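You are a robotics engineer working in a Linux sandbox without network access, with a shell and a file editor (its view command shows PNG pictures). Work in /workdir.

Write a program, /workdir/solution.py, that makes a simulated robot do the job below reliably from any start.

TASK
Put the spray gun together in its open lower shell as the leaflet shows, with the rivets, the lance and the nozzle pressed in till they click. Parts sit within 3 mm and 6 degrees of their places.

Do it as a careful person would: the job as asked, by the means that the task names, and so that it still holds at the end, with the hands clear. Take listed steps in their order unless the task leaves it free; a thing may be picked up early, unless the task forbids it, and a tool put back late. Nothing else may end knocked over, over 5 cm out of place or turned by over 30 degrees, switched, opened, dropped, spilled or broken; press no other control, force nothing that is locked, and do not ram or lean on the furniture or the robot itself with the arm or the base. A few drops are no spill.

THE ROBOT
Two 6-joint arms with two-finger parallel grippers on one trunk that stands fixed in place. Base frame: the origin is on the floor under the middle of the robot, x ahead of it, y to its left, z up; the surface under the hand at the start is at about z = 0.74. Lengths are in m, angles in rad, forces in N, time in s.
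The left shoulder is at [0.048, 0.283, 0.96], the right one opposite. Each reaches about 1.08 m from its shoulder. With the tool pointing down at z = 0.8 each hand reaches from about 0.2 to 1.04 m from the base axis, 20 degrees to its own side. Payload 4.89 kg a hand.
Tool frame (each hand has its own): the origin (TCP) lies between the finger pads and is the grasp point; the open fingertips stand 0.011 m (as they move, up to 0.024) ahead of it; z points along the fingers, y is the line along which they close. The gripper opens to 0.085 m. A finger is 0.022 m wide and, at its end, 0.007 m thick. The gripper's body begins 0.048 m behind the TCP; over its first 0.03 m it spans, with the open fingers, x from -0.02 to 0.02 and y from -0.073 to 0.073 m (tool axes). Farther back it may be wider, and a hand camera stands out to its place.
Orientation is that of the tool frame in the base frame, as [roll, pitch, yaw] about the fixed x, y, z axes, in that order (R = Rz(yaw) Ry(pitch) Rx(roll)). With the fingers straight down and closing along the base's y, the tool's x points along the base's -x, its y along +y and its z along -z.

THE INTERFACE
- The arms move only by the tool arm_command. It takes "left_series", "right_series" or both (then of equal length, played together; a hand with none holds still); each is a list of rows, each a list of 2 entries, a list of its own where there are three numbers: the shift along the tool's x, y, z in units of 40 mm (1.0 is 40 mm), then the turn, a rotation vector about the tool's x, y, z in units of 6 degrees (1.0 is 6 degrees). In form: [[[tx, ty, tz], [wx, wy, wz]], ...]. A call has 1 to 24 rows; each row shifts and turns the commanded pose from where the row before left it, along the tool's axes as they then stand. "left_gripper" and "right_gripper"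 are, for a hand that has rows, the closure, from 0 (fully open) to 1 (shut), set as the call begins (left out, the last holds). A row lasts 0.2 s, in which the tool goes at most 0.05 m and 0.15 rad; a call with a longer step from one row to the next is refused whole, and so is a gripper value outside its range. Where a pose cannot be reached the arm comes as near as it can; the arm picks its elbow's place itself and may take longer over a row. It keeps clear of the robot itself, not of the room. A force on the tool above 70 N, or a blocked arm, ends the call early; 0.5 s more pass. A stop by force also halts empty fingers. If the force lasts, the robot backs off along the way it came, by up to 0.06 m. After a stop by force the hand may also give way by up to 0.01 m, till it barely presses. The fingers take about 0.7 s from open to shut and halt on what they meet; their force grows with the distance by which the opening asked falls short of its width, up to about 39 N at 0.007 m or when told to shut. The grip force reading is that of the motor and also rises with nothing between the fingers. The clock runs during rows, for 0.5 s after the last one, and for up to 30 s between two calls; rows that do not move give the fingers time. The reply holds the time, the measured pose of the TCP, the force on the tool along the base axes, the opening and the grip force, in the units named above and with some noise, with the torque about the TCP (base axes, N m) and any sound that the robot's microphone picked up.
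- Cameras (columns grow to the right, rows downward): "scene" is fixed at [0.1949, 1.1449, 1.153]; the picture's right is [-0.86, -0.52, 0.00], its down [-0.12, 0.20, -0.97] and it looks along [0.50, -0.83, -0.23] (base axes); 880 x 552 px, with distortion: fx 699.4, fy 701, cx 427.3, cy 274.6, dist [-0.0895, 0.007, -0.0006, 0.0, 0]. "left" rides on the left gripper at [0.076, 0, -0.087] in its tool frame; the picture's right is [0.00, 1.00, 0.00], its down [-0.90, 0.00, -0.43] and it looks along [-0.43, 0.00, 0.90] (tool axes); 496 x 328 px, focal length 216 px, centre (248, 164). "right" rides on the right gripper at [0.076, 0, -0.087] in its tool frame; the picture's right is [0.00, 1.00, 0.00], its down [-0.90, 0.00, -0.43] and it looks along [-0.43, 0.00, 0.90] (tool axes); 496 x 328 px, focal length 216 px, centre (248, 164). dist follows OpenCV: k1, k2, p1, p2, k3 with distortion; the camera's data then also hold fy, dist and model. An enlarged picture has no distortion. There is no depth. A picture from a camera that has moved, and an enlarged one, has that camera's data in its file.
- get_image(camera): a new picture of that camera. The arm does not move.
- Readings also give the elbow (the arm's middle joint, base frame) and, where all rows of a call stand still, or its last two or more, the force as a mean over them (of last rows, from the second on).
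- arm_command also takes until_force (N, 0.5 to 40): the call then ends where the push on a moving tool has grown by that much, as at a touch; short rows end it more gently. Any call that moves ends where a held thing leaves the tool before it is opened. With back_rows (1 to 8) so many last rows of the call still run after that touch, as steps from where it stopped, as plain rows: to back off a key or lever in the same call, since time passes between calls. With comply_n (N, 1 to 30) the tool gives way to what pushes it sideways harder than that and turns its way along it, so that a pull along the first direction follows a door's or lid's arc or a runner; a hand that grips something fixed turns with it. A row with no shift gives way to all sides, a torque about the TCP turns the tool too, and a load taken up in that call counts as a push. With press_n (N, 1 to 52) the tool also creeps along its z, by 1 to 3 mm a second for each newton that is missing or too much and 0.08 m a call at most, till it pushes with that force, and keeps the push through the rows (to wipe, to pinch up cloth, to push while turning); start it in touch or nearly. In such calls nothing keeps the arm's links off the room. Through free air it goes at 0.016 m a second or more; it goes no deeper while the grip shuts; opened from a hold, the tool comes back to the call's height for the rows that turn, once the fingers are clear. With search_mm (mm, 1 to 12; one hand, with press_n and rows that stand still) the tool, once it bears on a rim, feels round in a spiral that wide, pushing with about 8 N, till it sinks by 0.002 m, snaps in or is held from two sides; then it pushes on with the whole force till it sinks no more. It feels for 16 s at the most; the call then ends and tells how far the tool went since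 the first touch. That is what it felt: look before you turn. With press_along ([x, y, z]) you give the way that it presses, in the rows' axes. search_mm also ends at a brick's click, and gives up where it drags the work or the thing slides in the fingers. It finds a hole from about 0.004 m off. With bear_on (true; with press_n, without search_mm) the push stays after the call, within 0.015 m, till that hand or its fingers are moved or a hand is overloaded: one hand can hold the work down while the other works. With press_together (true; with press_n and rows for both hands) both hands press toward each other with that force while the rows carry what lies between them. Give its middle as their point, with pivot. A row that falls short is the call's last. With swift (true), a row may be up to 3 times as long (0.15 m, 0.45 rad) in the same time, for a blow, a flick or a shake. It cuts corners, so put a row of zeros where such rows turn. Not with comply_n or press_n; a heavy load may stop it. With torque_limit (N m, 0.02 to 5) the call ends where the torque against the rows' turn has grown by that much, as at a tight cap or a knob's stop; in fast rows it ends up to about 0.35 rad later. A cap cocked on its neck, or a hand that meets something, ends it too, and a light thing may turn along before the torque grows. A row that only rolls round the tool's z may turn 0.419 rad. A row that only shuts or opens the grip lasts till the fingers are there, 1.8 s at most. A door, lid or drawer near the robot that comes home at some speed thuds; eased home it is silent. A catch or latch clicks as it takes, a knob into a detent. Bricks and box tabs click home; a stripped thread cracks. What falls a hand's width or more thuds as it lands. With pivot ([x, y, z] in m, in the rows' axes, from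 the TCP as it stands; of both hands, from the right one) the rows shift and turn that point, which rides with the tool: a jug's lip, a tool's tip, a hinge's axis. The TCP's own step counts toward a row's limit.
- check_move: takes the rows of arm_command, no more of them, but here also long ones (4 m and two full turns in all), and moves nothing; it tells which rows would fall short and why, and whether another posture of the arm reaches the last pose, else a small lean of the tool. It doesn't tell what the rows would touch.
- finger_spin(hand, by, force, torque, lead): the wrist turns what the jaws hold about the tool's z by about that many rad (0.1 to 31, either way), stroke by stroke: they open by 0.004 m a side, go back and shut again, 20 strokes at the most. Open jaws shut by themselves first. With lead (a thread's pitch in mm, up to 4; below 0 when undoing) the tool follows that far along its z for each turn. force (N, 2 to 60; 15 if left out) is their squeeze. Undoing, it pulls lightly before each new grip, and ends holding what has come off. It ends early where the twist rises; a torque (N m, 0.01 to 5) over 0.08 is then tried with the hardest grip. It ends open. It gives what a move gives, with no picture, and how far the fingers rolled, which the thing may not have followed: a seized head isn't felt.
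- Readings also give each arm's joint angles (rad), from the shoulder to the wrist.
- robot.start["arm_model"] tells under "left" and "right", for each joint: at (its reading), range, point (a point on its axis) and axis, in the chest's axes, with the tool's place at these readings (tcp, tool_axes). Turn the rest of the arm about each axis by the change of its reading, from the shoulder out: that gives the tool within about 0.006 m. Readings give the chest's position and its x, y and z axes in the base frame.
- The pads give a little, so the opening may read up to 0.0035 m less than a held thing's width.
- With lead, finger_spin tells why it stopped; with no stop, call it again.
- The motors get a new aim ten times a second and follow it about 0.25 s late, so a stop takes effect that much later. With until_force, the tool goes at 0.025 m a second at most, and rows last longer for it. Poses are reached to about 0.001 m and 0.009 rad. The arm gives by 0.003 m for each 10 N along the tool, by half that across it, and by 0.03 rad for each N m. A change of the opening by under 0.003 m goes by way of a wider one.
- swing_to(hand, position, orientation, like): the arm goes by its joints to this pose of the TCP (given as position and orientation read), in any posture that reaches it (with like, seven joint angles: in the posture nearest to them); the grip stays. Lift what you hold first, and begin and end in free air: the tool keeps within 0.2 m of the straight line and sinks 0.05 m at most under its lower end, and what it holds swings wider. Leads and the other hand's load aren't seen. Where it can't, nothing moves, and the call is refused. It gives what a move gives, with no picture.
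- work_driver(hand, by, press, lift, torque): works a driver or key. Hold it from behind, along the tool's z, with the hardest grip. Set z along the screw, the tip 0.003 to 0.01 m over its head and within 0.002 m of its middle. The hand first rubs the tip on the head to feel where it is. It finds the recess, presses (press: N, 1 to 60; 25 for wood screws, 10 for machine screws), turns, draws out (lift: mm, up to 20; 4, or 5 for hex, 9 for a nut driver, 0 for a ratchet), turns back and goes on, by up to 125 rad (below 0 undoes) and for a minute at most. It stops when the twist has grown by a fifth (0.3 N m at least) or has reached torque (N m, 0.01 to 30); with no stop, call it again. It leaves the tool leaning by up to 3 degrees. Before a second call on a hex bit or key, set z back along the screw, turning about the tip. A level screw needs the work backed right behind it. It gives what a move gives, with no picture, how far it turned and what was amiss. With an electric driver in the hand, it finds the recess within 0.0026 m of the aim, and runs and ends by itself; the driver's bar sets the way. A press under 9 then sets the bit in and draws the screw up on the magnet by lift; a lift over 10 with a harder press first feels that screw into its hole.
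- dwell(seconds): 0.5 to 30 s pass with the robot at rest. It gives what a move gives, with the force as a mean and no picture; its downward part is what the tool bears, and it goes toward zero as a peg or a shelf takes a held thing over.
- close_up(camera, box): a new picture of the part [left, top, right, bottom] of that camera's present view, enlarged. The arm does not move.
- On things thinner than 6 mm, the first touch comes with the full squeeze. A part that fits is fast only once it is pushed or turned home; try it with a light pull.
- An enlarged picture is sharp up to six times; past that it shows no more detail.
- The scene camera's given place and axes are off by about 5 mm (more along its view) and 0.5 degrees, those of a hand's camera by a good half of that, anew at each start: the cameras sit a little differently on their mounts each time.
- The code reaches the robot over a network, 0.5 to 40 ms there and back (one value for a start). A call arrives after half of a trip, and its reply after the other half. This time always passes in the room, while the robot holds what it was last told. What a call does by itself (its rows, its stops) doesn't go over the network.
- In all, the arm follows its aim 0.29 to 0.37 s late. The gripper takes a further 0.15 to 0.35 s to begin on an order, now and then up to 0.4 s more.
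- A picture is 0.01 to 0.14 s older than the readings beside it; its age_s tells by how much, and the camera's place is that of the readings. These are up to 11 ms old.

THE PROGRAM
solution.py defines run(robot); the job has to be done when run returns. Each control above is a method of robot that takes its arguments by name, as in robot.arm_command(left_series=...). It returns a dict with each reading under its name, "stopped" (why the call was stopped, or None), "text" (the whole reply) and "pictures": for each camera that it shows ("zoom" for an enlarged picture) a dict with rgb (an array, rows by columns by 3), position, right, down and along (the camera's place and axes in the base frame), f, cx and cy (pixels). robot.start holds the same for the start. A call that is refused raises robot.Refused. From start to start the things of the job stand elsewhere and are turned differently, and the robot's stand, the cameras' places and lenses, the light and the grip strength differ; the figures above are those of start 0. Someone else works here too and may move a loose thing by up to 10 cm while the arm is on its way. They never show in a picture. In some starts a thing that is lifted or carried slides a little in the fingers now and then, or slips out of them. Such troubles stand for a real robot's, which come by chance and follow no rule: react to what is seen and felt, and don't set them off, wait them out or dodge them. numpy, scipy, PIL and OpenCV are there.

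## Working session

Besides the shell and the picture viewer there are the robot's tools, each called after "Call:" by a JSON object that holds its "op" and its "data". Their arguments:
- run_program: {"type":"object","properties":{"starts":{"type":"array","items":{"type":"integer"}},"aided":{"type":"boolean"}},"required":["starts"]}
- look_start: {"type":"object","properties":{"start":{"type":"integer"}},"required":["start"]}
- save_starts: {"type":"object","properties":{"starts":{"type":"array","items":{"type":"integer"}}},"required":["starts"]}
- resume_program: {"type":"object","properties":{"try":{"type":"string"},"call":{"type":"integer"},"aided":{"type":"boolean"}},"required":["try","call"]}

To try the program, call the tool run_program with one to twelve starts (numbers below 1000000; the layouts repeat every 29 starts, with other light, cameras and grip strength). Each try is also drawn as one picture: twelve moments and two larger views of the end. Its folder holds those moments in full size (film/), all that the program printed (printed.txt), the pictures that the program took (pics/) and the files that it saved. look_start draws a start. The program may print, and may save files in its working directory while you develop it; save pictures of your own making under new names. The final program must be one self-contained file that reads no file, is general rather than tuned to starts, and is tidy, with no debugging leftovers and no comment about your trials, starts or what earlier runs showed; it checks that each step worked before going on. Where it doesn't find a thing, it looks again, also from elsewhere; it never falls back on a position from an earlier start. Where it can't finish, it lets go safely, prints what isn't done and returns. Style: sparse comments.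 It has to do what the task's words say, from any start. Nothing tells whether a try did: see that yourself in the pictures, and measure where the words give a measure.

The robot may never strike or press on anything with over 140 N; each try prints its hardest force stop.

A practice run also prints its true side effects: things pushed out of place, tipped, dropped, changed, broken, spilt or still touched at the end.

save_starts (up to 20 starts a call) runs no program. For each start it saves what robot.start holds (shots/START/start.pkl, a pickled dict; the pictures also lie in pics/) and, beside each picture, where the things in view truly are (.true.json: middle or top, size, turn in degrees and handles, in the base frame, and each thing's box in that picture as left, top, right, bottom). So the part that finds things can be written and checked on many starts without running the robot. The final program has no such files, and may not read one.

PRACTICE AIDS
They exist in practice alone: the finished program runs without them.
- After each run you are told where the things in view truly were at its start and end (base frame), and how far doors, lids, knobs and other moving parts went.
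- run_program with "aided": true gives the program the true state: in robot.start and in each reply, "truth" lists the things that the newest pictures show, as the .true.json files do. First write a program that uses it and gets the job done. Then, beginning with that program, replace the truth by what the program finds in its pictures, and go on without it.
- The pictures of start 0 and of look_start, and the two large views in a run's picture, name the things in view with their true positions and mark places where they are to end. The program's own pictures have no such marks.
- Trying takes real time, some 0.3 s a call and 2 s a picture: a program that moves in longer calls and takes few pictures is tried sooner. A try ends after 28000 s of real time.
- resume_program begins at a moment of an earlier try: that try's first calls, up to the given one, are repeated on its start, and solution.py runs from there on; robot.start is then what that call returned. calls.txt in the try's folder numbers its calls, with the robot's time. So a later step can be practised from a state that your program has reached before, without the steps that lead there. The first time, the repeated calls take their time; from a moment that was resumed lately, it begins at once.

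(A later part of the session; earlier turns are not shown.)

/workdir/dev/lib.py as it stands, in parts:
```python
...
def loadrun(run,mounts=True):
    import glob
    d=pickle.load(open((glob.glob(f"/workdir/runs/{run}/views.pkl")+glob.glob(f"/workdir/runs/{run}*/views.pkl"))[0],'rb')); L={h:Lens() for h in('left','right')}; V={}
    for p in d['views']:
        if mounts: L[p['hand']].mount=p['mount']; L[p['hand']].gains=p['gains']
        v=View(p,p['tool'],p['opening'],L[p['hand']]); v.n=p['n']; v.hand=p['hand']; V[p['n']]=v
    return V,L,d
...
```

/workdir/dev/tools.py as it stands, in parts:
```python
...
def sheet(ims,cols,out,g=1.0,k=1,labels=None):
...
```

```bash
cd /workdir && wc dev/p6_job.py && sed -n 1,420p dev/p6_job.py
```

```text
  534  3058 26546 dev/p6_job.py

# ---------------------------------------------------------------- the work cell

def spread(x, y, z, roll, pitch, yaw):
    return np.maximum([x * MM, y * MM, z * MM, roll * DEG, pitch * DEG, yaw * DEG], 1e-5)


FIXED = spread(0, 0, 0, 0, 0, 0)
ON_TABLE = spread(10, 10, 0, 0, 0, 10)
NUDGED = spread(2, 2, 0, 0, 0, 1)
SEATED = spread(3, 3, 0.1, 0.3, 0.3, 6)
IN_HAND = spread(1.5, 0.3, 1.5, 0.5, 3, 0.5)
NARROW = (4, 2, 1, 0.6, 0.6)
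WIDE = (10, 5, 2.5, 1.2, 0.7)
EASE = 0.4
PARKED = {'left': shift(0.56, 0.36, 0.98) @ DOWN, 'right': shift(0.58, -0.36, 0.98) @ DOWN}
LOOKOUTS = {'left': [(0.76, 0.05), (0.74, 0.27), (0.66, 0.14), (0.8, 0.2), (0.7, 0.42)],
            'right': [(0.77, -0.2), (0.74, -0.04), (0.66, -0.15), (0.8, -0.3)]}


class Part(Body):
    """rest: the height of its origin on the table; width: where it is gripped; spots: what to enlarge (all mm)."""

    def __init__(self, name, shape, rest, width, spots=None, sure=0.5):
        super().__init__(shape, None)
        self.name, self.rest, self.width, self.sure = name, rest * MM, width * MM, sure
        self.spots = [shape.corners] if spots is None else [ball(*spot) for spot in spots]
        self.seat = None


def ball(x, y, z, radius):
    return (np.array([x, y, z]) + radius * np.r_[np.eye(3), -np.eye(3)]) * MM


def hold(point, yaw, tip, width, pitch=0, roll=0):
    """A tool pose in a part's frame (mm, degrees), with the fingertips this far beyond the point."""
    reach = tip * MM - finger_reach(width * MM)
    return at_mm(*point) @ rz(yaw * DEG) @ ry(-pitch * DEG) @ rx(roll * DEG) @ DOWN @ shift(z=reach)


def leaning_holds(point, yaw, width, pitches):
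    """Holds whose lowest fingertip corner is level with the point."""
    return [hold(point, yaw, -11 * abs(np.tan(pitch * DEG)), width, pitch) for pitch in pitches]


def viewpoint(arm, point, distance, yaw, lean=0):
    """A tool pose, leaning no more than it must, that has the point in the clear part of the picture."""
    for extra in range(0, 45, 5):
        T = rz(yaw * DEG) @ ry(-(lean + extra) * DEG) @ DOWN
        T[:3, 3] = point - apply(T @ arm.lens.mount, distance * unit((0, -0.3, 1)))
        if arm.kinematics.ease(T) > EASE:
            break
    return T


class Relief:
    """How high things stand on the table, widened by a margin."""

    def __init__(self, bodies, table):
        self.grid = np.full([int((BENCH[i + 1] - BENCH[i]) / CELL) for i in (2, 0)], table, np.float32)
        outlines = [apply(body.T, face[0]) for body in bodies for face in body.shape.faces]
        for outline in sorted(outlines, key=lambda points: points[:, 2].max()):
            cv2.fillPoly(self.grid, [self.cells(outline)], max(outline[:, 2].max(), table))
        self.grid = cv2.dilate(self.grid, cv2.getStructuringElement(cv2.MORPH_ELLIPSE, (11, 11)))

    def cells(self, points):
        return np.int32(np.clip((points[:, :2] - BENCH[::2]) / CELL, 0, np.array(self.grid.shape[::-1]) - 1))

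    def lift(self, points):
        """How far these points must rise to pass over it."""
        i, j = self.cells(points).T
        return max((self.grid[j, i] + 0.007 - points[:, 2]).max(), 0)


class Cell:
    """What is known of the table, and the ways to look at and handle the things on it."""

    def __init__(self, robot):
        self.robot, self.latest = robot, robot.start
        self.left, self.right = Arm(self, 'left'), Arm(self, 'right')
        self.table, self.snaps = 0.74, 0
        shell_spots = [(-55, 60, 16, 55), (45, 55, 16, 50), (75, -45, 16, 50), (-20, -50, 16, 45)]
        self.gun = Part('lower shell', lower_shell(), 0, 45.5, shell_spots)
        self.top = Part('top shell', top_shell(), 0, 45.5, shell_spots)
        self.pipe = Part('valve pipe', pipe(), 11, 10, [(10, -5, 0, 30), (-155, 0, 0, 28), (56, -164, 0, 28)], 0.35)
        self.lock = Part('trigger lock', lock(), 0, 8.9)
        self.trigger = Part('trigger', trigger(), 0, 10.6, [(2, -20, 12, 30), (8, -80, 12, 30)])
        self.lance = Part('lance', lance(), 11.5, 25, [(-62, 0, 0, 36), (62, 0, 0, 36)], 0.4)
        self.nozzle = Part('nozzle', nozzle(), 11, 21.9, sure=0.4)
        self.rivets = [Part(f'rivet {i + 1}', rivet(), 6, 12.6, sure=0.35) for i in range(5)]
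        self.rack = Part('rivet rack', rack(True), 0, 0, [(-70, 0, 20, 60), (70, 0, 20, 60)], 0.4)
        self.parts = [self.gun, self.top, self.pipe, self.lock, self.trigger, self.lance, self.nozzle, self.rack,
                      *self.rivets]

    # -------- seeing

    def others(self, *but):
        for part in self.parts:
            if part.seat is not None:
                part.T = self.gun.T @ part.seat
        return [part for part in self.parts if part.T is not None and part not in but]

    def close_ups(self, arm, part, spots=None):
        """Enlarged pictures of those of the part's spots that the camera can see."""
        views = []
        for spot in part.spots if spots is None else spots:
            points = apply(part.T, spot)
            seen = apply(inv(arm.tool @ arm.lens.mount), points)
            if ((abs(seen[:, :2]) * FOCAL < seen[:, 2:] * [WIDTH / 2, HEIGHT / 2]).all(1)).any():
                views.append(arm.picture(points))
        return views

    def measure(self, arm, part, freedom=ON_TABLE):
        """Refits the part from where the arm stands; keeps the old pose if it isn't seen near there."""
        old, views, fits = part.T, self.close_ups(arm, part), []
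        for reach in (NARROW, WIDE):
            fits.append((*fit(views, [(part, freedom)], self.others(part), reach), part.T))
            part.T = old
        score, T = max(fits, key=lambda entry: entry[0])
        note('measure', part.name, [round(f[0], 2) for f in fits], fmt(T), tw(inv(old) @ T))
        if score > part.sure:
            part.T = T
        return score > part.sure

    def spot(self, arm, part, others):
        """Looks for the part in the whole picture, and tries the likeliest places in close-ups."""
        height, old = self.table + part.rest, part.T
        best, views, viewed = (0, None), [], None
        for likeness, T in sightings(arm.picture(), part.shape, height, others):
            middle = apply(T, part.shape.middle)
            if likeness < 0.3 or (best[0] > part.sure and norm(middle - viewed) > 0.02):
                break
            part.T = T
            if viewed is None or norm(middle - viewed) > 0.02 or len(part.spots) > 2:
                viewed = middle
                views = [arm.picture(middle + 1.1 * (apply(T, part.shape.corners) - middle))]
            score, = fit(views, [(part, ON_TABLE)], others, WIDE)
            note('spot', part.name, round(likeness, 2), round(score, 2), fmt(part.T))
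            best = max(best, (score, part.T), key=lambda entry: entry[0])
        part.T = best[1] if best[0] > part.sure else old
        return best[0] > part.sure

    def find(self, arm, part, here=True):
        """Finds a part that lies on the table, from here or else from one lookout after another."""
        if here and self.spot(arm, part, self.others(part)):
            return
        places = LOOKOUTS[arm.name]
        if part.T is not None:
            places = sorted(places, key=lambda place: norm(place - part.T[:2, 3]))
        for others in (self.others(part), []):
            for x, y in places:
                arm.travel(shift(x, y, self.table + 0.32) @ DOWN, opening=0.085)
                if self.spot(arm, part, others):
                    return
        raise Trouble(f'the {part.name} was not found')

    def relocate_gun(self, arm):
        gun, old = self.gun, self.gun.T
        others = [part for part in self.others(gun) if part.seat is None]
        score, = fit([arm.picture()], [(gun, ON_TABLE)], others, (20,) + WIDE)
        note('relocate', round(score, 2), fmt(gun.T))
        if score < gun.sure:
            gun.T = old
            if not self.spot(arm, gun, others):
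                raise Mishap('the gun is not where it was')

    def calibrate(self, arm, shell, stations, height):
        """Finds how the camera sits on the hand from several views of a shell."""
        halves = [np.c_[box(-115, 115, y, y + 100), [16] * 4] * MM for y in (-95, -5)]
        for _ in range(3):
            groups = []
            for yaw, lean in stations:
                arm.travel(viewpoint(arm, apply(shell.T, shell.shape.middle), 0.26, yaw, lean))
                groups.append([arm.picture(apply(shell.T, half)) for half in halves])
            others = self.others(shell)
            fit(sum(groups, []), [(shell, spread(10, 10, height, 0, 0, 5))], others, WIDE + (0.6,), [arm.lens])
            scores = [fit(group, [(shell, FIXED)], others, (0.7,))[0] for group in groups]
            note('calibrate', arm.name, np.round(scores, 2), fmt(shell.T), tw(inv(CAMERA) @ arm.lens.mount))
            if min(scores) > 0.55:
                return
            arm.lens.mount = CAMERA.copy()
            self.find(arm, shell, here=False)
        raise Trouble(f'the {arm.name} camera could not be calibrated')

    def survey(self):
        left, right = self.left, self.right
        left.travel(PARKED['left'])
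        right.travel(shift(*LOOKOUTS['right'][0], 1.06) @ DOWN)
        balance(right.picture())
        self.find(right, self.top)
        self.find(right, self.rack)
        self.calibrate(right, self.top, [(70, 12), (15, 30), (-45, 15), (0, 0)], 3)
        self.table = self.rack.T[2, 3] = self.top.T[2, 3]
        self.measure(right, self.rack)
        self.rack.shape = rack(False)
        self.nozzle.T = self.rack.T @ at_mm(*RACK_NOZZLE)
        for part, place in zip(self.rivets, RACK_RIVETS):
            part.T = pose(apply(self.rack.T, np.array(place) * MM))
        right.travel(PARKED['right'])
        left.travel(shift(*LOOKOUTS['left'][0], 1.06) @ DOWN)
        balance(left.picture())
        self.find(left, self.gun)
        self.find(left, self.lance)
        self.calibrate(left, self.gun, [(20, 15), (-30, 32), (-20, 0), (-85, 15)], 0.2)
        self.gun.T[2, 3] = self.table
        left.travel(shift(*LOOKOUTS['left'][1], 1.06) @ DOWN)
        for part in (self.pipe, self.trigger, self.lock):
            self.find(left, part)

    def sight(self, arm, part, held, joint):
        """Measures the held part and its host in the same pictures; returns the part's pose in the tool frame."""
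        host, old = joint.host, joint.host.T
        part.T, part.pivot = arm.tool @ held, inv(held)
        views = self.close_ups(arm, part, joint.spots) + self.close_ups(arm, host, joint.host_spots)
        tool, others = views[0].tool, self.others(part, host, joint.behind)
        for reach, slack in ((NARROW, 1), (WIDE, 4)):
            part.T, host.T = tool @ held, old
            scores = fit(views, [(part, IN_HAND * [slack, 1, slack, 1, slack, 1]), (host, NUDGED * slack)], others, reach)
            note('sight', part.name, np.round(scores, 2), 'in hand', tw(inv(tool) @ part.T @ inv(held)), 'host', tw(inv(old) @ host.T))
            if min(scores) > 0.45:
                break
        part.pivot = np.eye(4)
        if scores[1] < 0.45:
            host.T = old
            if host is not self.gun:
                raise Mishap(f'the {host.name} is not where it was')
            self.relocate_gun(arm)
        if scores[0] < 0.3:
            raise Mishap(f'the {part.name} is not seen in the hand')
        return inv(arm.tool) @ part.T

    def seated(self, arm, part, seat):
        """Whether the part lies in this seat in the gun."""
        part.seat, part.T = None, self.gun.T @ seat
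        views = self.close_ups(arm, part) + [arm.picture(apply(self.gun.T, self.gun.shape.corners))]
        scores = fit(views, [(part, SEATED), (self.gun, NUDGED)], self.others(part, self.gun), NARROW)
        miss = norm(apply(part.T, part.shape.middle) - apply(self.gun.T @ seat, part.shape.middle))
        note('seated', part.name, np.round(scores, 2), tw(inv(self.gun.T @ seat) @ part.T), round(miss * 1000, 1))
        if scores[0] > part.sure and miss < 3 * MM and gap(self.gun.T @ seat, part.T)[1] < 4 * DEG:
            part.seat = inv(self.gun.T) @ part.T
        return part.seat is not None

    # -------- handling

    def finger_room(self, tool, opening, bodies):
        """How near the fingers come to these bodies or to the table."""
        reach, outer = finger_reach(opening), opening / 2 + 0.0075
        p = apply(inv(tool), np.concatenate([apply(body.T, body.shape.dots) for body in bodies]))
        outside = np.c_[abs(p[:, 0]) - 0.011, abs(abs(p[:, 1]) - opening / 2 - 0.005) - 0.005, p[:, 2] - reach]
        tips = apply(tool, np.c_[box(-0.011, 0.011, -outer, outer), [reach] * 4])
        return min(norm(np.maximum(outside, 0), axis=1).min(), tips[:, 2].min() - self.table + 0.001)

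    def choose(self, arm, part, holds, goal):
        """The first of the holds that has reach and finger room, or else the least bad."""
        others, costs = self.others(part), []
        for grasp in holds:
            poses = [part.T @ grasp, above(part.T @ grasp, 0.04), above(goal @ grasp, 0.035)]
            ease = min(arm.kinematics.ease(T) for T in poses)
            room = self.finger_room(poses[0], part.width + 0.008, others)
            costs.append(max(EASE - ease, 0) + 60 * max(0.002 - room, 0))
            if costs[-1] == 0:
                break
        note('choose', part.name, len(costs), np.round(costs, 2))
        return holds[int(np.argmin(costs))]

    def take(self, arm, part, holds, goal):
        """Grips the part where it lies; returns its pose in the tool frame."""
        part.seat = None
        grasp = self.choose(arm, part, holds, goal)
        arm.travel(part.T @ grasp @ shift(z=-0.085), opening=0.085)
        if not self.measure(arm, part):
            raise Mishap(f'the {part.name} is not where it was')
        target, others = part.T @ grasp, self.others(part)
        for opening in part.width + np.array([0.016, 0.012, 0.008]):
            if self.finger_room(target, opening, others) > 0.002:
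                break
        arm.move(target @ shift(z=-0.03), step=0.02, opening=opening, rest=3)
        arm.settle(target @ shift(z=-0.03), 1.2 * MM, tries=2)
        if not arm.move(arm.aim @ shift(z=0.03), step=0.005, until_force=5, rest=3):
            arm.grip(0)
            if abs(arm.opening - part.width) < 0.003:
                arm.load = arm.opening
                off = to_twist(inv(arm.tool) @ part.T @ grasp)
                note('off', tw(from_twist(off)))
                return from_twist(off * [1, 0, 1, 0, 1, 0]) @ inv(grasp)
            arm.grip(opening)
        arm.move(target @ shift(z=-0.06))
        raise Mishap(f'the {part.name} was not gripped')

    def carry(self, arm, part, held, goal):
        """Takes the held part to this pose, low over whatever lies on the way."""
        relief = Relief(self.others(part), self.table)
        points = np.r_[apply(held, part.shape.dots), finger_shape(part.width).dots]
        sag = np.outer(0.11 * norm(points, axis=1), UP)
        stops = waypoints([arm.aim, *arm.kinematics.route(arm.aim, goal @ inv(held))], 0.015)
        lifts = maximum_filter1d([relief.lift(apply(T, points) - sag) for T in stops], 3)
        note('carry', part.name, np.round(lifts * 1000).astype(int).tolist())
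        if lifts[0] > 0.003:
            arm.move(above(stops[0], lifts[0]), step=0.005)
        arm.reach(*map(above, stops[1:], lifts[1:]), stops[-1], step=0.02)

    def release(self, arm):
        arm.grip(arm.opening + 0.008)
        arm.move(arm.aim @ shift(z=-0.025), step=0.008)
        arm.move(arm.aim @ shift(z=-0.05), step=0.02, opening=0.085, rest=4)

    def set_down(self, arm):
        arm.move(above(arm.aim, -0.012), step=0.003, until_force=3)
        self.release(arm)

    def insert(self, arm, part, held, joint):
        """Brings the held part in line with its seat and leads it in; returns its pose in the tool frame."""
        host, way = joint.host, np.array(joint.way)
        outside = shift(*-way * joint.clear) @ joint.seat
        self.carry(arm, part, held, host.T @ outside)
        for across in DITHER:
            for _ in range(3):
                held = self.sight(arm, part, held, joint)
                hover = host.T @ shift(*np.insert(across, abs(way).argmax(), 0) * MM) @ outside @ inv(held)
                miss, twist = gap(arm.tool @ held, hover @ held)
                if miss < 3 * MM and twist < 2 * DEG:
                    break
                self.carry(arm, part, held, hover @ held)
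            arm.settle(hover, 0.5 * MM, apply(held, joint.key))
            stroke = host.T[:3, :3] @ way * (joint.clear + 0.002)
            arm.move(shift(*stroke) @ arm.aim, step=0.003, until_force=joint.force, rest=2)
            rest = (host.T @ joint.seat - arm.tool @ held)[:3, 3] @ unit(stroke)
            note('in', part.name, round(rest * 1000, 1), tw(inv(host.T @ joint.seat) @ arm.tool @ held))
            if rest < joint.near:
                return held
            arm.move(hover, step=0.005, rest=3)
        raise Mishap(f'the {part.name} does not go in')

    def persist(self, arm, part, action):
        """Tries an action on a part again after each mishap."""
        for _ in range(6):
            try:
                return action()
            except Mishap as mishap:
                print(f'{mishap}; trying again')
                note('MISHAP', mishap)
                if arm.load is not None:
                    raise Trouble(str(mishap))
                arm.picture()
                self.find(arm, part, here=False)
        raise Trouble(f'the {part.name} could not be handled')


DITHER = np.array([(0, 0), (0, 0), (0.7, 0.7), (-0.7, -0.7), (0.8, -0.8), (-0.8, 0.8), (0, 1.8), (0, -1.8)])


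class Joint:
    """How a part goes into its seat in a host. clear: how far out it is lined up; near: how close counts as in;
    key: its leading point (all mm); behind: the part whose model the host stands in for."""

    def __init__(self, host, seat, clear, spots=None, host_spots=None, key=(0, 0, 0), near=2.5, force=6,
                 way=(0, 0, -1), behind=None):
        self.host, self.seat, self.spots, self.host_spots = host, seat, spots, host_spots
        self.clear, self.near, self.key = clear * MM, near * MM, np.array(key) * MM
        self.force, self.way, self.behind = force, way, behind


# ---------------------------------------------------------------- the job

GUN_PLACE = (0.745, 0.05)
LANCE_PLACE = (0.685, -0.25)


class Job(Cell):
    def lay_in(self, arm, part, holds, joint):
        def action():
            held = self.take(arm, part, holds, self.gun.T @ joint.seat)
            self.insert(arm, part, held, joint)
            self.release(arm)
            if not self.seated(arm, part, joint.seat):
                raise Trouble(f'the {part.name} is not in its seat')
        self.persist(arm, part, action)

    def fit_pipe(self):
        holds = [hold((x, 0, 0), 0, 7 - 0.15 * roll, 10, roll=roll) for x in (-58, -72, -86) for roll in (0, 8, 15, 22, 28)]
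        joint = Joint(self.gun, at_mm(*PIPE_SEAT), 22, [ball(15, 0, 0, 25), ball(-150, 0, 0, 22), ball(56, -164, 0, 25)],
                      [ball(-85, 40, 16, 45), ball(-40, -50, 16, 45)])
        self.lay_in(self.left, self.pipe, holds, joint)

    def fit_lock(self):
        holds = leaning_holds((-20, 0, 11), 180, 8.9, (0, -10, -20)) + leaning_holds((-20, 0, 11), 0, 8.9, (0, 10, 20))
        joint = Joint(self.gun, at_mm(*LOCK_PIN, 5.5), 27, None, [ball(75, -60, 16, 45)])
        self.lay_in(self.left, self.lock, holds, joint)

    def fit_trigger(self):
        holds = leaning_holds((4.8, -45, 11), 100.9, 10.6, (0, 10, 18, 25))
        joint = Joint(self.gun, at_mm(*TRIGGER_PIN, 5.5), 27, None, [ball(0, 50, 16, 50), ball(10, -60, 16, 55)])
        self.lay_in(self.left, self.trigger, holds, joint)

    def fit_top(self):
        self.left.travel(PARKED['left'])
        holds = leaning_holds((63.6, 12, 3), 102.4, 45.5, (0, 10, 18, 25))
        joint = Joint(self.gun, at_mm(0, 0, SHELL_HEIGHT), 17, None, [])
        self.right.travel(self.gun.T @ self.choose(self.right, self.top, holds, self.gun.T @ joint.seat) @ shift(z=-0.085))
        if not self.measure(self.right, self.gun):
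            self.relocate_gun(self.right)
        self.lay_in(self.right, self.top, holds, joint)
        self.parts.remove(self.top)
        self.gun.name, self.gun.shape = 'gun', top_shell(2 * SHELL_HEIGHT)

    def park_lance(self):
        arm, lance = self.right, self.lance
        goal = shift(*LANCE_PLACE, self.table + lance.rest) @ rz(90 * DEG)

        def action():
            held = self.take(arm, lance, [hold((0, 0, 0), yaw, 7, 26.4) for yaw in (0, 180)], goal)
            self.carry(arm, lance, held, above(pose(goal[:3, 3], lance.T[:3, :3]), 0.007))
            self.carry(arm, lance, held, above(goal, 0.007))
            lance.T = goal
            self.set_down(arm)
            if not self.measure(arm, lance):
                raise Mishap('the lance did not stay put')
        self.persist(arm, lance, action)

    def slide_gun(self, goal):
```

```bash
cd /workdir && sed -n 420,540p dev/p6_job.py; cat dev/x_dev.py dev/e9.py; cat dev/lib.py; cat lg.sh rs.py sh.py
```

```text
    def slide_gun(self, goal):
        arm, gun = self.left, self.gun

        def action():
            held = self.take(arm, gun, leaning_holds((71.5, -24, 5), 102.4, 45.5, (0, 10, 18, 25)), goal)
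            arm.reach(*(between(arm.tool @ held, goal, k / 20) @ inv(held) for k in range(1, 21)), step=0.008)
            gun.T = goal
            self.release(arm)
            if not self.measure(arm, gun):
                raise Mishap('the gun did not follow')
        self.persist(arm, gun, action)

    def turn_gun(self):
        """Brings the gun near and turns its muzzle to the right, where the rest of the parts are."""
        self.park_lance()
        self.right.travel(PARKED['right'])
        for yaw in (-95, 90):
            self.slide_gun(shift(*GUN_PLACE, self.table) @ rz(yaw * DEG))
        self.left.travel(PARKED['left'])

    def press_rivet(self, arm, rivet, seat):
        home = frame(apply(self.gun.T @ seat, (0, 0, 5.9 * MM)), -UP, arm.tool[:3, 0]) @ shift(z=-finger_reach(0))
        arm.move(above(home, 0.03), opening=0, rest=5)
        arm.reach(above(home, 0.012), step=0.008)
        for force in (12, 25):
            arm.move(above(home, -0.004 - force * 0.0005), step=0.002, until_force=force)
            rest = arm.tool[2, 3] - home[2, 3]
            note('pressed', round(rest * 1000, 1), self.snaps)
            if self.snaps:
                break
        arm.move(above(home, 0.02), step=0.005)
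        arm.reach(above(home, 0.06), opening=0.085)
        if not self.snaps or rest > 1.5 * MM:
            raise Trouble(f'{rivet.name} did not click')
        rivet.seat = seat

    def fit_rivet(self, rivet, hole):
        arm = self.right
        seat = at_mm(*hole, 2 * SHELL_HEIGHT) @ rz(-heading(self.gun.T))
        holds = [hold((0, 0, 3), 0, 4, 12.6, pitch) for pitch in (0, 8, 15, 22)]
        joint = Joint(self.gun, above(seat, 0.002), 28, [ball(0, 0, -10, 18)], [ball(*hole, 32, 12), ball(*hole, 32, 70)],
                      key=(0, 0, -26), near=6, force=3)
        self.snaps = 0
        self.lay_in(arm, rivet, holds, joint)
        self.press_rivet(arm, rivet, seat)

    def fit_rivets(self):
        for rivet, k in zip(self.rivets, (3, 2, 4, 0, 1)):
            self.fit_rivet(rivet, HOLES[k])

    def steady_gun(self):
        self.right.travel(PARKED['right'])
        self.gun.width = 0.0515
        self.persist(self.left, self.gun,
                     lambda: self.take(self.left, self.gun, [hold((-27, 63, 8), 180, -3, 51.5, 15)], self.gun.T))

    def plug_in(self, part, holds, behind, mouth, shoulder):
        """Pushes a part into the coupler whose mouth is at this x of the part behind it, and tries it with a pull."""
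        arm = self.right
        socket = Part('coupler', coupler(Shape(), 0).done(), 0, 0, [(12, 0, 0, 18)])
        tip = shoulder + PLUG_LENGTH
        joint = Joint(socket, at_mm(-shoulder, 0), PLUG_LENGTH + 5, [ball(tip - 12, 0, 0, 18), ball(max(tip - 65, -5), 0, 0, 25)],
                      key=(tip, 0, 0), near=5, way=(1, 0, 0), behind=behind)

        def action():
            socket.T = self.gun.T @ behind.seat @ at_mm(mouth, 0)
            held = self.take(arm, part, holds, socket.T @ joint.seat)
            self.snaps = 0
            held = self.insert(arm, part, held, joint)
            home = socket.T @ joint.seat @ inv(held)
            for depth in (0.005, 0.009, 0.014, 0.02):
                if not self.snaps:
                    arm.move(shift(*socket.T[:3, 0] * depth) @ home, step=0.002, until_force=20, rest=1)
            arm.move(home, step=0.003, rest=2)
            fast = arm.move(shift(*socket.T[:3, 0] * -0.012) @ home, step=0.002, until_force=4)
            note('pulled', fast is not None, self.snaps, tw(inv(socket.T @ joint.seat) @ arm.tool @ held))
            if not (fast and self.snaps):
                raise Mishap(f'the {part.name} did not click')
            part.T = arm.tool @ held
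            self.release(arm)
            self.measure(arm, part, NUDGED)
            part.seat = inv(self.gun.T) @ part.T
            note('seat', fmt(part.seat))
        self.persist(arm, part, action)

    def fit_lance(self):
        self.steady_gun()
        self.plug_in(self.lance, [hold((28, 0, 0), 180, 7, 26.4)], self.pipe, -177.7, 79.8)

    def fit_nozzle(self):
        self.plug_in(self.nozzle, [hold((-10.5, 0, 0), 180, 6, 21.9)], self.lance, -96, 0.5)
        self.right.travel(PARKED['right'])
        self.release(self.left)

    def straighten_trigger(self):
        """The trigger swings as the gun is handled: pinches it back to the middle of its play."""
        arm, seat = self.left, at_mm(*TRIGGER_PIN, 5.5)
        grasp = seat @ hold((10.3, -74, 9), -82.6, 0, 10.6)
        for _ in range(4):
            arm.travel(self.gun.T @ grasp @ shift(z=-0.085), opening=0.085)
            if not self.measure(arm, self.gun):
                self.relocate_gun(arm)
            self.seated(arm, self.trigger, seat)
            if abs(heading(inv(self.gun.T) @ self.trigger.T)) < 0.8 * DEG:
                return
            target = self.gun.T @ grasp
            arm.move(target @ shift(z=-0.03), step=0.02, opening=0.032, rest=3)
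            if not arm.move(target, step=0.005, until_force=5, rest=3):
                arm.settle(target)
                arm.grip(0.009)
            self.release(arm)

    def finish(self):
        self.straighten_trigger()
        self.left.travel(PARKED['left'])


# ---- development only
import pickle, time


class Spy:
    def __init__(s, robot):
        s.r = robot; s.start = robot.start; s.Refused = robot.Refused; s.n = 0; s.truth = {}
    def __getattr__(s, k):
        f = getattr(s.r, k)
        def g(**kw):
            r = f(**kw); s.n += 1
            for t in r.get('truth') or []:
                TRUTH.append((s.n, t['name'], t.get('centre'), t.get('yaw')))
            if k not in ('get_image', 'close_up'):
                h = 'left' if ('left_series' in kw or kw.get('hand') == 'left') else 'right'
                opts = {a: (round(b, 2) if isinstance(b, float) else b) for a, b in kw.items() if not a.endswith('series') and a != 'press_along'}
                extra = ' '.join(l.split('the force on the tool changed by')[0][:160] + '|' for l in r['text'].split('\n') if not l.startswith(('right_', 'chest', 'left_', 't:', 'left joints', 'right joints')))
                if h + '_position' in r:
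                    LOG.append('#%d t%.1f %s n%d %s p%s F%s M%s w%.1f g%.0f %s' % (s.n, r['t'], h[0], len(kw.get(h + '_series', [])), opts, np.round(np.array(r[h + '_position']) * 1000, 1).tolist(), r[h + '_ft_force'], r[h + '_moment'], r[h + '_grip_width'] * 1000, r[h + '_gripper_force'], extra or ''))
                TEXTS.append((s.n, r.get('text')))
            return r
        return g


LOG, TEXTS, VIEWS, TRUTH = [], [], [], []
_picture = Arm.picture


def spy_picture(self, points=None):
    v = _picture(self, points)
    VIEWS.append(dict(n=self.cell.robot.n, hand=self.name, rgb=v.rgb, f=v.f, cx=v.centre[0] + .5, cy=v.centre[1] + .5, tool=v.tool, opening=v.opening, mount=self.lens.mount.copy(), gains=self.lens.gains.copy()))
    v.n = self.cell.robot.n
    return v


Arm.picture = spy_picture


def fmt(T):
    return '[%.2f %.2f %.2f yaw %.2f tilt %.2f %.2f]' % (*(T[:3, 3] * 1000), heading(T) / DEG, *(T[2, :2] / DEG))


def tw(T):
    return np.round(to_twist(T) * np.repeat([1000, 1 / DEG], 3), 2).tolist()


def note(*a):
    LOG.append('   ' + ' '.join(str(x) for x in a))


def dump(**more):
    open('log.txt', 'w').write('\n'.join(LOG) + '\n')
    pickle.dump(dict(views=VIEWS, texts=TEXTS, truth=TRUTH, **more), open('views.pkl', 'wb'))


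STATES = {}


def checkpoint(c, name):
    st = dict(table=c.table, lens={a.name: (a.lens.mount, a.lens.gains) for a in (c.left, c.right)},
              parts={p.name: (p.T, p.seat) for p in c.parts}, n=c.robot.n, name=name)
    STATES[name] = pickle.loads(pickle.dumps(st))
    note('CHECKPOINT', name, c.robot.n)


def restore(c, st):
    c.table = st['table']; c.robot.n = st['n']
    for a in (c.left, c.right):
        a.lens.mount, a.lens.gains = st['lens'][a.name]
    for p in c.parts:
        if p.name in st['parts']:
            p.T, p.seat = st['parts'][p.name]
    if 'top shell' not in st['parts']:
        c.parts.remove(c.top); c.gun.name, c.gun.shape = 'gun', top_shell(32)
        c.gun.T = st['parts']['gun'][0]
    if c.nozzle.T is not None:
        c.rack.shape = rack(False)


import traceback


def aftermath(c, arm):
    try:
        if arm.load is None:
            arm.reach(above(arm.aim, 0.1), opening=0.085)
            arm.picture()
            note('AFTER', [(t['name'], t.get('centre'), t.get('size'), t.get('yaw')) for t in c.robot.get_image(camera=arm.name).get('truth', []) if 'lead' not in t['name'] and 'plug' not in t['name']])
    except Exception as e:
        note('aftermath', e)


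def run(robot):
    c = Job(Spy(robot))
    steps = [(n, getattr(c, n)) for n in ('survey', 'fit_pipe', 'fit_lock', 'fit_trigger', 'fit_top', 'turn_gun')]
    steps += [(f'rivet{i}', lambda i=i, k=k: c.fit_rivet(c.rivets[i], HOLES[k])) for i, k in enumerate((3, 2, 4, 0, 1))]
    steps += [(n, getattr(c, n)) for n in ('fit_lance', 'fit_nozzle', 'finish')]
    for name, step in steps:
        try:
            step()
            checkpoint(c, name)
        except Exception as e:
            print('trouble', name, repr(e)[:80])
            note('TROUBLE', name, traceback.format_exc() if not isinstance(e, (Trouble, Mishap)) else e)
            aftermath(c, c.left if name in ('fit_pipe', 'fit_lock', 'fit_trigger') else c.right)
            checkpoint(c, 'end_' + name)
            if not name.startswith('rivet') or c.right.load is not None:
                break
    dump(states=STATES)
import sys, pickle
sys.path.insert(0,'/workdir/dev')
import tools as tl
for f in ('p0_head','p1_shape','p2_parts','p3_fit','p4_find'):
    exec(compile(open(f'/workdir/dev/{f}.py').read(), f, 'exec'))
def views6(d,names,lenses):
    out=[]
    for n in names:
        p=d[n]; out.append(View(p, tl.camT(p)@inv(CAMERA), 0.085, lenses[p['hand']])); out[-1].name=n
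    return out
def lenses0():
    L={h:Lens() for h in ('left','right')}
    for h in L: L[h].mount=CAMERA@tl.M0[h]
    return L
def overlay(view,bodies,k=2,others=(),g=0.7,reach=1.0,spacing=5,fingers=True):
    im=cv2.resize(tl.gam(view.rgb,g),None,fx=k,fy=k,interpolation=cv2.INTER_CUBIC)
    sc=Scenery(view,list(bodies)+list(others)+([Body(finger_shape(view.opening),np.eye(4),view.lens)] if fingers else []))
    for b in bodies:
        m=Matches(view,b,sc,reach*MM,spacing)
        if not m.count: continue
        px=view.pixels(apply(b.seen_from(view),m.points)); e=m.errors()[0]
        for p,t,ee,tr in zip(px,m.target,e,m.trust):
            ok=abs(ee)<0.2*MM+0.7*m.pixel and tr>0.2
            cv2.circle(im,tuple(np.int32(((p+.5)*k-.5)*16)),18,(0,255,0) if ok else (255,0,255),-1,cv2.LINE_AA,4)
    return im
FLAT=np.array([20*MM,20*MM,1e-5,1e-5,1e-5,0.3])
FREE=np.array([20*MM]*3+[0.3]*3)
def fmt(T):
    return '%8.2f %8.2f %8.2f  yaw %7.2f tilt %.2f %.2f'%(*(T[:3,3]*1000),heading(T)/DEG,*(T[2,:2]/DEG))
def loadrun(run,mounts=True):
    import glob
    d=pickle.load(open((glob.glob(f"/workdir/runs/{run}/views.pkl")+glob.glob(f"/workdir/runs/{run}*/views.pkl"))[0],'rb')); L={h:Lens() for h in('left','right')}; V={}
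    for p in d['views']:
        if mounts: L[p['hand']].mount=p['mount']; L[p['hand']].gains=p['gains']
        v=View(p,p['tool'],p['opening'],L[p['hand']]); v.n=p['n']; v.hand=p['hand']; V[p['n']]=v
    return V,L,d
def tw(T): return np.round(to_twist(T)*np.repeat([1000,1/DEG],3),2).tolist()
LEVEL=np.array([20*MM,20*MM,3*MM,0.001,0.001,0.3])
import json,glob
def truth(s):
    out={}
    for f in sorted(glob.glob(f'/workdir/shots/{s}/pics/*.true.json')):
        d=json.load(open(f))
        for t in (d if isinstance(d,list) else d.get('things',d)):
            if t['name']=='push rivet': out.setdefault('rivets',set()).add(tuple(t['centre']))
            else: out[t['name']]=t
    return out
PIPE_OFF=inv(shift(.789,.301,.751)@rz(130*DEG))@shift(.8886,.2882,.751)@rz(-64.93*DEG)
def poses(t):
    P=lambda n,z:shift(*t[n]['centre'][:2],z)@rz(t[n]['yaw']*DEG)
    o={}
    for k,n,z,off in (('lower','lower gun shell',.74,np.eye(4)),('top','top gun shell',.74,np.eye(4)),('pipe','gun valve pipe',.751,PIPE_OFF),('trigger','gun trigger',.74,at_mm(-4.8,49.2)),('lock','trigger lock',.74,at_mm(15.3,0)),('lance','short lance',.7515,rz(-105.7*DEG))):
        if n in t: o[k]=P(n,z)@off
    return o
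#!/bin/bash
# lg.sh run [from] [to] : notes plus calls with options/sounds
f=$(ls -d /workdir/runs/$1*/ | head -1)log.txt
awk -v a=${2:-0} -v b=${3:-99999} -v all=${ALL:-0} '/^#/{n=substr($1,2)+0} n>=a&&n<=b{ if($0!~/^#/){print n":"$0} else if(all||$0~/until|press|heard|reach|stopped|gripper.: 1/) print}' $f | sed -e 's/np.float64//g' -e "s/the force on the tool changed by as much as was asked; the commanded pose now lies on the row's line.*along it/TOUCH/" | cut -c1-${W:-210}
#!/usr/bin/env python3
# rs.py RUN CHECKPOINT step1 step2 ... : writes dev/e_res.py that resumes from a checkpoint
import sys, pickle, glob, base64
run, name, *steps = sys.argv[1:]
d = pickle.load(open(glob.glob(f'/workdir/runs/{run}*/views.pkl')[0], 'rb'))
st = d['states'][name]
import numpy as np
def plain(x):
    if isinstance(x, np.ndarray): return 'np.array(%r, %r)' % (x.tolist(), str(x.dtype))
    if isinstance(x, dict): return '{' + ', '.join('%r: %s' % (k, plain(v)) for k, v in x.items()) + '}'
    if isinstance(x, (tuple, list)): return '[' + ', '.join(plain(v) for v in x) + ']'
    if isinstance(x, np.generic): return repr(x.item())
    return repr(x)
open('/workdir/dev/e_res.py', 'w').write(f'''
def run(robot):
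    c = Job(Spy(robot))
    restore(c, {plain(st)})
    try:
        for name in {steps!r}:
            (getattr(c, name) if hasattr(c, name) else lambda: globals()[name](c))()
            checkpoint(c, name)
    except (Trouble, Mishap) as e:
        print('trouble', e)
        note('TROUBLE', e)
    finally:
        dump(states=STATES)
''')
print('resume', glob.glob(f'/workdir/runs/{run}*')[0].split('/')[-1], st['n'])
#!/usr/bin/env python3
# sh.py RUN from to [cols] [scale] : sheet of the program's pictures
import sys
exec(open('/workdir/dev/lib.py').read())
V,L,d=loadrun(sys.argv[1])
if ',' in sys.argv[2]: ns=[int(x) for x in sys.argv[2].split(',') if x]; rest=sys.argv[3:]
else: ns=[n for n in sorted(V) if int(sys.argv[2])<=n<=int(sys.argv[3])]; rest=sys.argv[4:]
cols=int(rest[0]) if rest else 4; k=float(rest[1]) if len(rest)>1 else 0.8
print(ns); tl.sheet([V[n].rgb for n in ns],cols,'s1.png',0.7,k,ns)
```

```bash
cd /workdir && ls runs; cat dev/e11.py dev/e12.py; ls shots/0 shots/0/pics; cat shots/0/pics/000_scene.true.json | head -c 3000
```

```text
002_start1
004_start1
005_start1
006_start0
007_start0
008_start0
009_start0
010_start0
011_start1
011_start10
011_start14
011_start16
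011_start18
011_start2
011_start22
011_start23
011_start27
011_start3
011_start7
011_start9
012_start0
013_start0
014_start0
015_start0
016_start0
017_start0
018_start0
019_start0
020_start0
021_start1
021_start14
021_start23
021_start3
022_start11
022_start2
022_start23
022_start5
022_start7
022_start9
023_start5
023_start7
024_start2
024_start3
025_start2
025_start3


def inhand(c, arm, part, held, tag):
    r = c.latest = c.robot.dwell(seconds=1.5)
    part.T, part.pivot = arm.tool @ held, inv(held)
    views = [arm.picture()] + c.close_ups(arm, part)
    s, = fit(views, [(part, spread(5, 5, 5, 10, 10, 5))], c.others(part), (15,) + WIDE)
    part.pivot = np.eye(4)
    R = part.T[:3, :3].T
    print(tag, 'score %.2f' % s, 'tilt', np.round(part.T[2, :2] / DEG, 1), 'F', r['left_ft_force'][2], 'M', np.round(R @ r['left_moment'], 2), 'w %.1f g %.0f' % (arm.opening * 1000, r['left_gripper_force']))


def run(robot):
    c = Job(Spy(robot))
    c.survey()
    checkpoint(c, 'survey')
    arm, part = c.left, c.pipe
    tests = [('barrel58 r8', 10, hold((-58, 0, 0), 0, 6, 10, roll=8)), ('block v', 23, hold((3, 0, 1), 0, 0, 23)),
             ('block p+25', 23, leaning_holds((19, 0, 1), 0, 23, (25,))[0]), ('barrel16', 10, hold((-16, 0, 0), 0, 7, 10)),
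             ('barrel58', 10, hold((-58, 0, 0), 0, 7, 10)), ('block v', 23, hold((3, 0, 1), 0, 0, 23))]
    for tag, width, grasp in tests:
        try:
            part.width = width * MM
            held = c.take(arm, part, [grasp], part.T)
            home, T0 = arm.aim, part.T
            print(tag, 'tool z', np.round((inv(T0) @ home)[:3, 2], 2))
            arm.move(above(home, 0.035), step=0.005)
            inhand(c, arm, part, held, '  lifted')
            arm.move(shift(0, 0.03) @ above(home, 0.05), above(home, 0.035), shift(0, 0.03) @ above(home, 0.05), above(home, 0.035), step=0.015)
            inhand(c, arm, part, held, '  moved ')
            arm.move(home, step=0.005, until_force=5)
            part.T = T0
            c.release(arm)
        except Mishap as e:
            print(tag, e)
            arm.load = None
            arm.grip(0.04)
            c.find(arm, part, here=False)
    dump(states=STATES)


def drop(c, arm, part, holds, to, z):
    held = c.take(arm, part, holds, part.T)
    goal = pose((*to, z), part.T[:3, :3])
    c.carry(arm, part, held, goal)
    arm.load = None
    arm.move(shift(-0.09, 0.02) @ arm.aim, step=0.015, opening=arm.opening + 0.006)
    arm.move(above(arm.aim, 0.08), opening=0.085)
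    part.T = None


def looks(c, arm, names):
    T = []
    for x, y in LOOKOUTS[arm.name][:2]:
        arm.travel(shift(x, y, c.table + 0.26) @ DOWN)
        arm.picture()
        T += c.robot.get_image(camera=arm.name)['truth']
    seen = {tuple(t['centre']): t for t in T if t['name'] in names}
    for p, t in seen.items():
        if abs(p[0] - 0.93) < 0.002 and p[2] > 0.758:
            continue
        p = np.array(p)
        for yaw, lean in ((25, 0), (-35, 20)):
            arm.travel(viewpoint(arm, p, 0.2, yaw, lean))
            n = arm.picture().n
            arm.picture(p + ball(0, 0, 0, 70 if 'gun' in t['name'] else 30))
        print(n, t['name'], t['centre'], t['size'], t['yaw'])


def run(robot):
    c = Job(Spy(robot))
    c.survey()
    checkpoint(c, 'survey')
    try:
        R = [hold((0, 0, 3), 0, 4, 12.6, pitch) for pitch in (0, 8, 15, 22)]
        top = apply(c.top.T, (-0.02, 0.06, 0))
        for k, to, z in ((0, (0.92, -0.08), 0.785), (1, top[:2] + (0.02, 0), 0.80), (2, (0.935, -0.155), 0.80), (3, (0.80, -0.10), 0.80)):
            drop(c, c.right, c.rivets[k], R, to, z)
        drop(c, c.right, c.nozzle, [hold((-10.5, 0, 0), 180, 6, 21.9, roll=r) for r in (0, -10, 10)], (0.90, -0.33), 0.795)
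        looks(c, c.right, ('push rivet', 'lance nozzle'))
        c.right.travel(PARKED['right'])
        drop(c, c.left, c.lock, leaning_holds((-20, 0, 11), 180, 8.9, (0, -10, -20)), (0.72, 0.42), 0.76)
        pin = apply(c.gun.T, np.array((*TRIGGER_PIN, 0)) * MM)
        drop(c, c.left, c.trigger, leaning_holds((4.8, -45, 11), 100.9, 10.6, (0, 10, 18, 25)), pin[:2] + (0.02, 0.03), 0.775)
        looks(c, c.left, ('gun trigger', 'trigger lock'))
    except Exception as e:
        print('trouble', repr(e))
    dump(states=STATES)
shots/0:
pics
start.pkl

shots/0/pics:
000_left.json
000_left.png
000_left.true.json
000_right.json
000_right.png
000_right.true.json
000_scene.json
000_scene.png
000_scene.true.json
{"time_s": 0.0, "things": [{"name": "lower gun shell", "centre": [0.848, 0.013, 0.754], "size": [0.213, 0.179, 0.028], "yaw": -90.0, "tilt": 0, "foot_top_z": [0.74, 0.768], "box": [373, 302, 503, 338]}, {"name": "gun valve pipe", "centre": [0.789, 0.301, 0.751], "size": [0.022, 0.195, 0.247], "yaw": 130.0, "tilt": 90, "foot_top_z": [0.74, 0.762], "box": [299, 343, 446, 408]}, {"name": "gun trigger", "centre": [0.775, 0.255, 0.75], "size": [0.023, 0.112, 0.02], "yaw": -80.0, "tilt": 0, "foot_top_z": [0.74, 0.76], "box": [371, 355, 437, 375]}, {"name": "trigger lock", "centre": [0.76, 0.428, 0.75], "size": [0.044, 0.014, 0.02], "yaw": -71.0, "tilt": 0, "foot_top_z": [0.74, 0.76], "box": [338, 391, 354, 417]}, {"name": "top gun shell", "centre": [0.788, -0.272, 0.748], "size": [0.213, 0.179, 0.016], "yaw": -91.0, "tilt": 0, "foot_top_z": [0.74, 0.756], "box": [471, 278, 579, 306]}, {"name": "push rivet", "centre": [0.93, -0.137, 0.76], "size": [0.013, 0.013, 0.032], "yaw": 180.0, "tilt": 0, "foot_top_z": [0.744, 0.776], "box": [439, 285, 445, 292]}, {"name": "push rivet",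 "centre": [0.93, -0.173, 0.76], "size": [0.013, 0.013, 0.032], "yaw": 180.0, "tilt": 0, "foot_top_z": [0.744, 0.776], "box": [447, 282, 453, 289]}, {"name": "push rivet", "centre": [0.93, -0.209, 0.76], "size": [0.013, 0.013, 0.032], "yaw": 180.0, "tilt": 0, "foot_top_z": [0.744, 0.776], "box": [455, 278, 460, 285]}, {"name": "push rivet", "centre": [0.93, -0.245, 0.76], "size": [0.013, 0.013, 0.032], "yaw": 180.0, "tilt": 0, "foot_top_z": [0.744, 0.776], "box": [462, 275, 468, 282]}, {"name": "push rivet", "centre": [0.93, -0.281, 0.76], "size": [0.013, 0.013, 0.032], "yaw": 180.0, "tilt": 0, "foot_top_z": [0.744, 0.776], "box": [470, 272, 475, 279]}, {"name": "short lance", "centre": [0.638, 0.007, 0.751], "size": [0.023, 0.027, 0.191], "yaw": 20.0, "tilt": 90, "foot_top_z": [0.74, 0.763], "box": [518, 319, 559, 357]}, {"name": "lance nozzle", "centre": [0.93, -0.338, 0.773], "size": [0.022, 0.022, 0.032], "yaw": -167.0, "tilt": 90, "foot_top_z": [0.762, 0.784], "box": [477, 265, 488, 275]}, {"name": "black lead", "centre": [0.693, -0.436, 0.743], "corners": [[0.645, -0.453, 0.742], [0.757, -0.457, 0.746], [0.757, -0.415, 0.746], [0.642, -0.422, 0.742]], "top_z": 0.746, "box": [562, 278, 614, 290]}, {"name": "black plug", "centre": [0.78, -0.415, 0.746], "size": [0.011, 0.011, 0.051], "yaw": -90.0, "tilt": 90, "foot_top_z": [0.74, 0.751], "box": [543, 278, 563, 282]}, {"name": "black plug", "centre": [0.78, -0.457, 0.746], "size": [0.011, 0.011, 0.051], "yaw": -90.0, "tilt": 90, "foot_top_z": [0.74, 0.751], "box": [549, 275, 569, 281]}, {"name": "red lead", "centre": [0.697, -0.53, 0.743], "corners": [[0.647, -0.544, 0.742], [0.761, -0.551, 0.746], [0.761, -0.509, 0.746], [0.649, -0.513, 0.742]], "top_z": 0.746, "box": [574, 270, 623, 282]}]}
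```

View /workdir/start0/pics/000_scene.png

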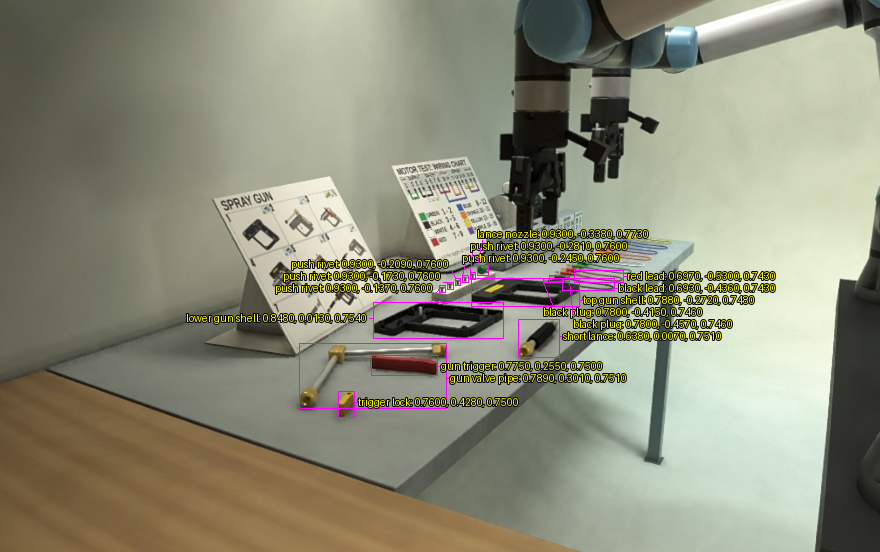

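```bash
cd /workdir && cat runs/025_start2/printed.txt | head -20; cat runs/025_start3/printed.txt | head -20; cat dev/tools.py | head -60; python3 - <<'E'
exec(open('/workdir/dev/lib.py').read())
ims=[]
for r in ('025_start2','025_start3'):
    V,L,d=loadrun(r)
    print(sorted(V))
    ims+= [V[n].rgb for n in (97,100) if n in V]
tl.sheet(ims,2,'s1.png',0.8,1.6,list(range(len(ims))))
E
```

```text
106 push rivet [0.904, -0.075, 0.745] [0.013, 0.013, 0.032] -134.0
112 push rivet [0.78, -0.213, 0.761] [0.013, 0.013, 0.032] -134.0
118 push rivet [0.839, -0.105, 0.745] [0.013, 0.013, 0.032] -132.0
124 push rivet [0.786, -0.093, 0.745] [0.013, 0.013, 0.032] 177.0
130 lance nozzle [0.944, -0.424, 0.751] [0.022, 0.022, 0.032] -99.0
trouble Mishap('the trigger lock was not gripped')
106 push rivet [0.897, -0.064, 0.748] [0.013, 0.013, 0.032] -109.0
112 push rivet [0.788, -0.241, 0.772] [0.013, 0.013, 0.032] -179.0
118 push rivet [0.857, -0.146, 0.745] [0.013, 0.013, 0.032] -130.0
124 push rivet [0.766, -0.098, 0.745] [0.013, 0.013, 0.032] 154.0
130 lance nozzle [0.892, -0.326, 0.751] [0.022, 0.022, 0.032] -8.0
trouble Mishap('the left hand did not arrive')
import pickle, numpy as np, cv2
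def load(run): return pickle.load(open(f'/workdir/runs/{run}/saved.pkl','rb'))
def gam(im,g=0.6): return (255*(im/255.)**g).astype(np.uint8)
def sheet(ims,cols,out,g=1.0,k=1,labels=None):
    ims=[gam(i,g) for i in ims]
    if k!=1: ims=[cv2.resize(i,None,fx=k,fy=k,interpolation=cv2.INTER_CUBIC if k>1 else cv2.INTER_AREA) for i in ims]
    h=max(i.shape[0] for i in ims); w=max(i.shape[1] for i in ims)
    rows=(len(ims)+cols-1)//cols
    S=np.zeros((rows*h,cols*w,3),np.uint8)
    for n,i in enumerate(ims):
        i=np.ascontiguousarray(i)
        if labels: cv2.putText(i,str(labels[n]),(4,14),0,0.5,(255,0,255),1)
        S[n//cols*h:n//cols*h+i.shape[0],n%cols*w:n%cols*w+i.shape[1]]=i
    cv2.imwrite('/workdir/pics/'+out,S[:,:,::-1])
def stitch(d,name,k=3.6):
    W=cv2.resize(d[name]['rgb'],None,fx=k,fy=k,interpolation=cv2.INTER_CUBIC)
    bx=[]
    for n,p in d.items():
        if n.startswith(name+'_'):
            s=215.6*k/p['f']
            M=np.array([[s,0,248*k-s*p['cx']],[0,s,164*k-s*p['cy']]])
            cv2.warpAffine(p['rgb'],M,W.shape[1::-1],W,borderMode=cv2.BORDER_TRANSPARENT)
            bx+= [M@[0,0,1],M@[496,328,1]]
    bx=np.array(bx).astype(int); a=np.maximum(bx.min(0),0); b=bx.max(0)
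    return W[a[1]:b[1],a[0]:b[0]]
from scipy.spatial.transform import Rotation as Rot
def T4(p=(0,0,0),R=None):
    T=np.eye(4); T[:3,3]=p
    if R is not None: T[:3,:3]=R
    return T
def planar(x,y,z,yaw): return T4((x,y,z),Rot.from_euler('z',yaw,degrees=True).as_matrix())
def camT(p):
    C=np.array([p['right'],p['down'],p['along']]).T
    u,_,v=np.linalg.svd(C)
    return T4(p['position'],u@v)
def ortho(pics,T,z,xr,yr,k,mount=np.eye(4)):
    xs=np.arange(xr[0],xr[1],1/k)+0.5/k; ys=np.arange(yr[1],yr[0],-1/k)-0.5/k
    X,Y=np.meshgrid(xs,ys)
    P=np.stack([X/1000,Y/1000,0*X+z/1000,0*X+1],-1)
    out=np.zeros(X.shape+(3,),np.uint8)
    for p in pics:
        Q=P@(np.linalg.inv(camT(p)@mount)@T).T
        u=p['cx']+p['f']*Q[...,0]/Q[...,2]-.5; v=p['cy']+p['f']*Q[...,1]/Q[...,2]-.5
        im=cv2.remap(p['rgb'],u.astype(np.float32),v.astype(np.float32),cv2.INTER_CUBIC)
        m=(u>1)&(v>1)&(u<p['rgb'].shape[1]-2)&(v<p['rgb'].shape[0]-2)
        out[m]=im[m]
    return out
def grid(im,xr,yr,k,step=10):
    o=im.copy(); g=im.copy()
    for x in range(int(np.ceil(xr[0]/step))*step,int(xr[1]),step):
        u=int(round((x-xr[0])*k)); cv2.line(g,(u,0),(u,o.shape[0]),(0,255,255),1)
    for y in range(int(np.ceil(yr[0]/step))*step,int(yr[1]),step):
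        v=int(round((yr[1]-y)*k)); cv2.line(g,(0,v),(o.shape[1],v),(0,255,255),1)
    o=cv2.addWeighted(o,.75,g,.25,0)
    for x in range(int(np.ceil(xr[0]/step))*step,int(xr[1]),step):
        cv2.putText(o,str(x),(int((x-xr[0])*k)-10,12),0,0.38,(200,0,200),1)
    for y in range(int(np.ceil(yr[0]/step))*step,int(yr[1]),step):
        cv2.putText(o,str(y),(2,int((yr[1]-y)*k)+4),0,0.38,(200,0,200),1)
    return o
def group(d,n): return [d[n]]+[p for k,p in d.items() if k.startswith(n+'_')]
[3, 4, 5, 6, 7, 9, 10, 12, 13, 15, 16, 18, 19, 20, 21, 24, 25, 26, 27, 28, 30, 31, 33, 34, 36, 37, 39, 40, 42, 43, 44, 45, 46, 47, 49, 59, 69, 78, 87, 97, 100, 103, 104, 106, 107, 109, 110, 112, 113, 115, 116, 118, 119, 121, 122, 124, 125, 127, 128, 130, 131, 134]
[3, 4, 5, 6, 7, 9, 10, 12, 13, 15, 16, 18, 19, 20, 21, 24, 25, 26, 27, 28, 30, 31, 33, 34, 36, 37, 39, 40, 42, 43, 44, 45, 46, 47, 49, 59, 69, 78, 87, 97, 100, 103, 104, 106, 107, 109, 110, 112, 113, 115, 116, 118, 119, 121, 122, 124, 125, 127, 128, 130, 131, 134, 143, 144]
```

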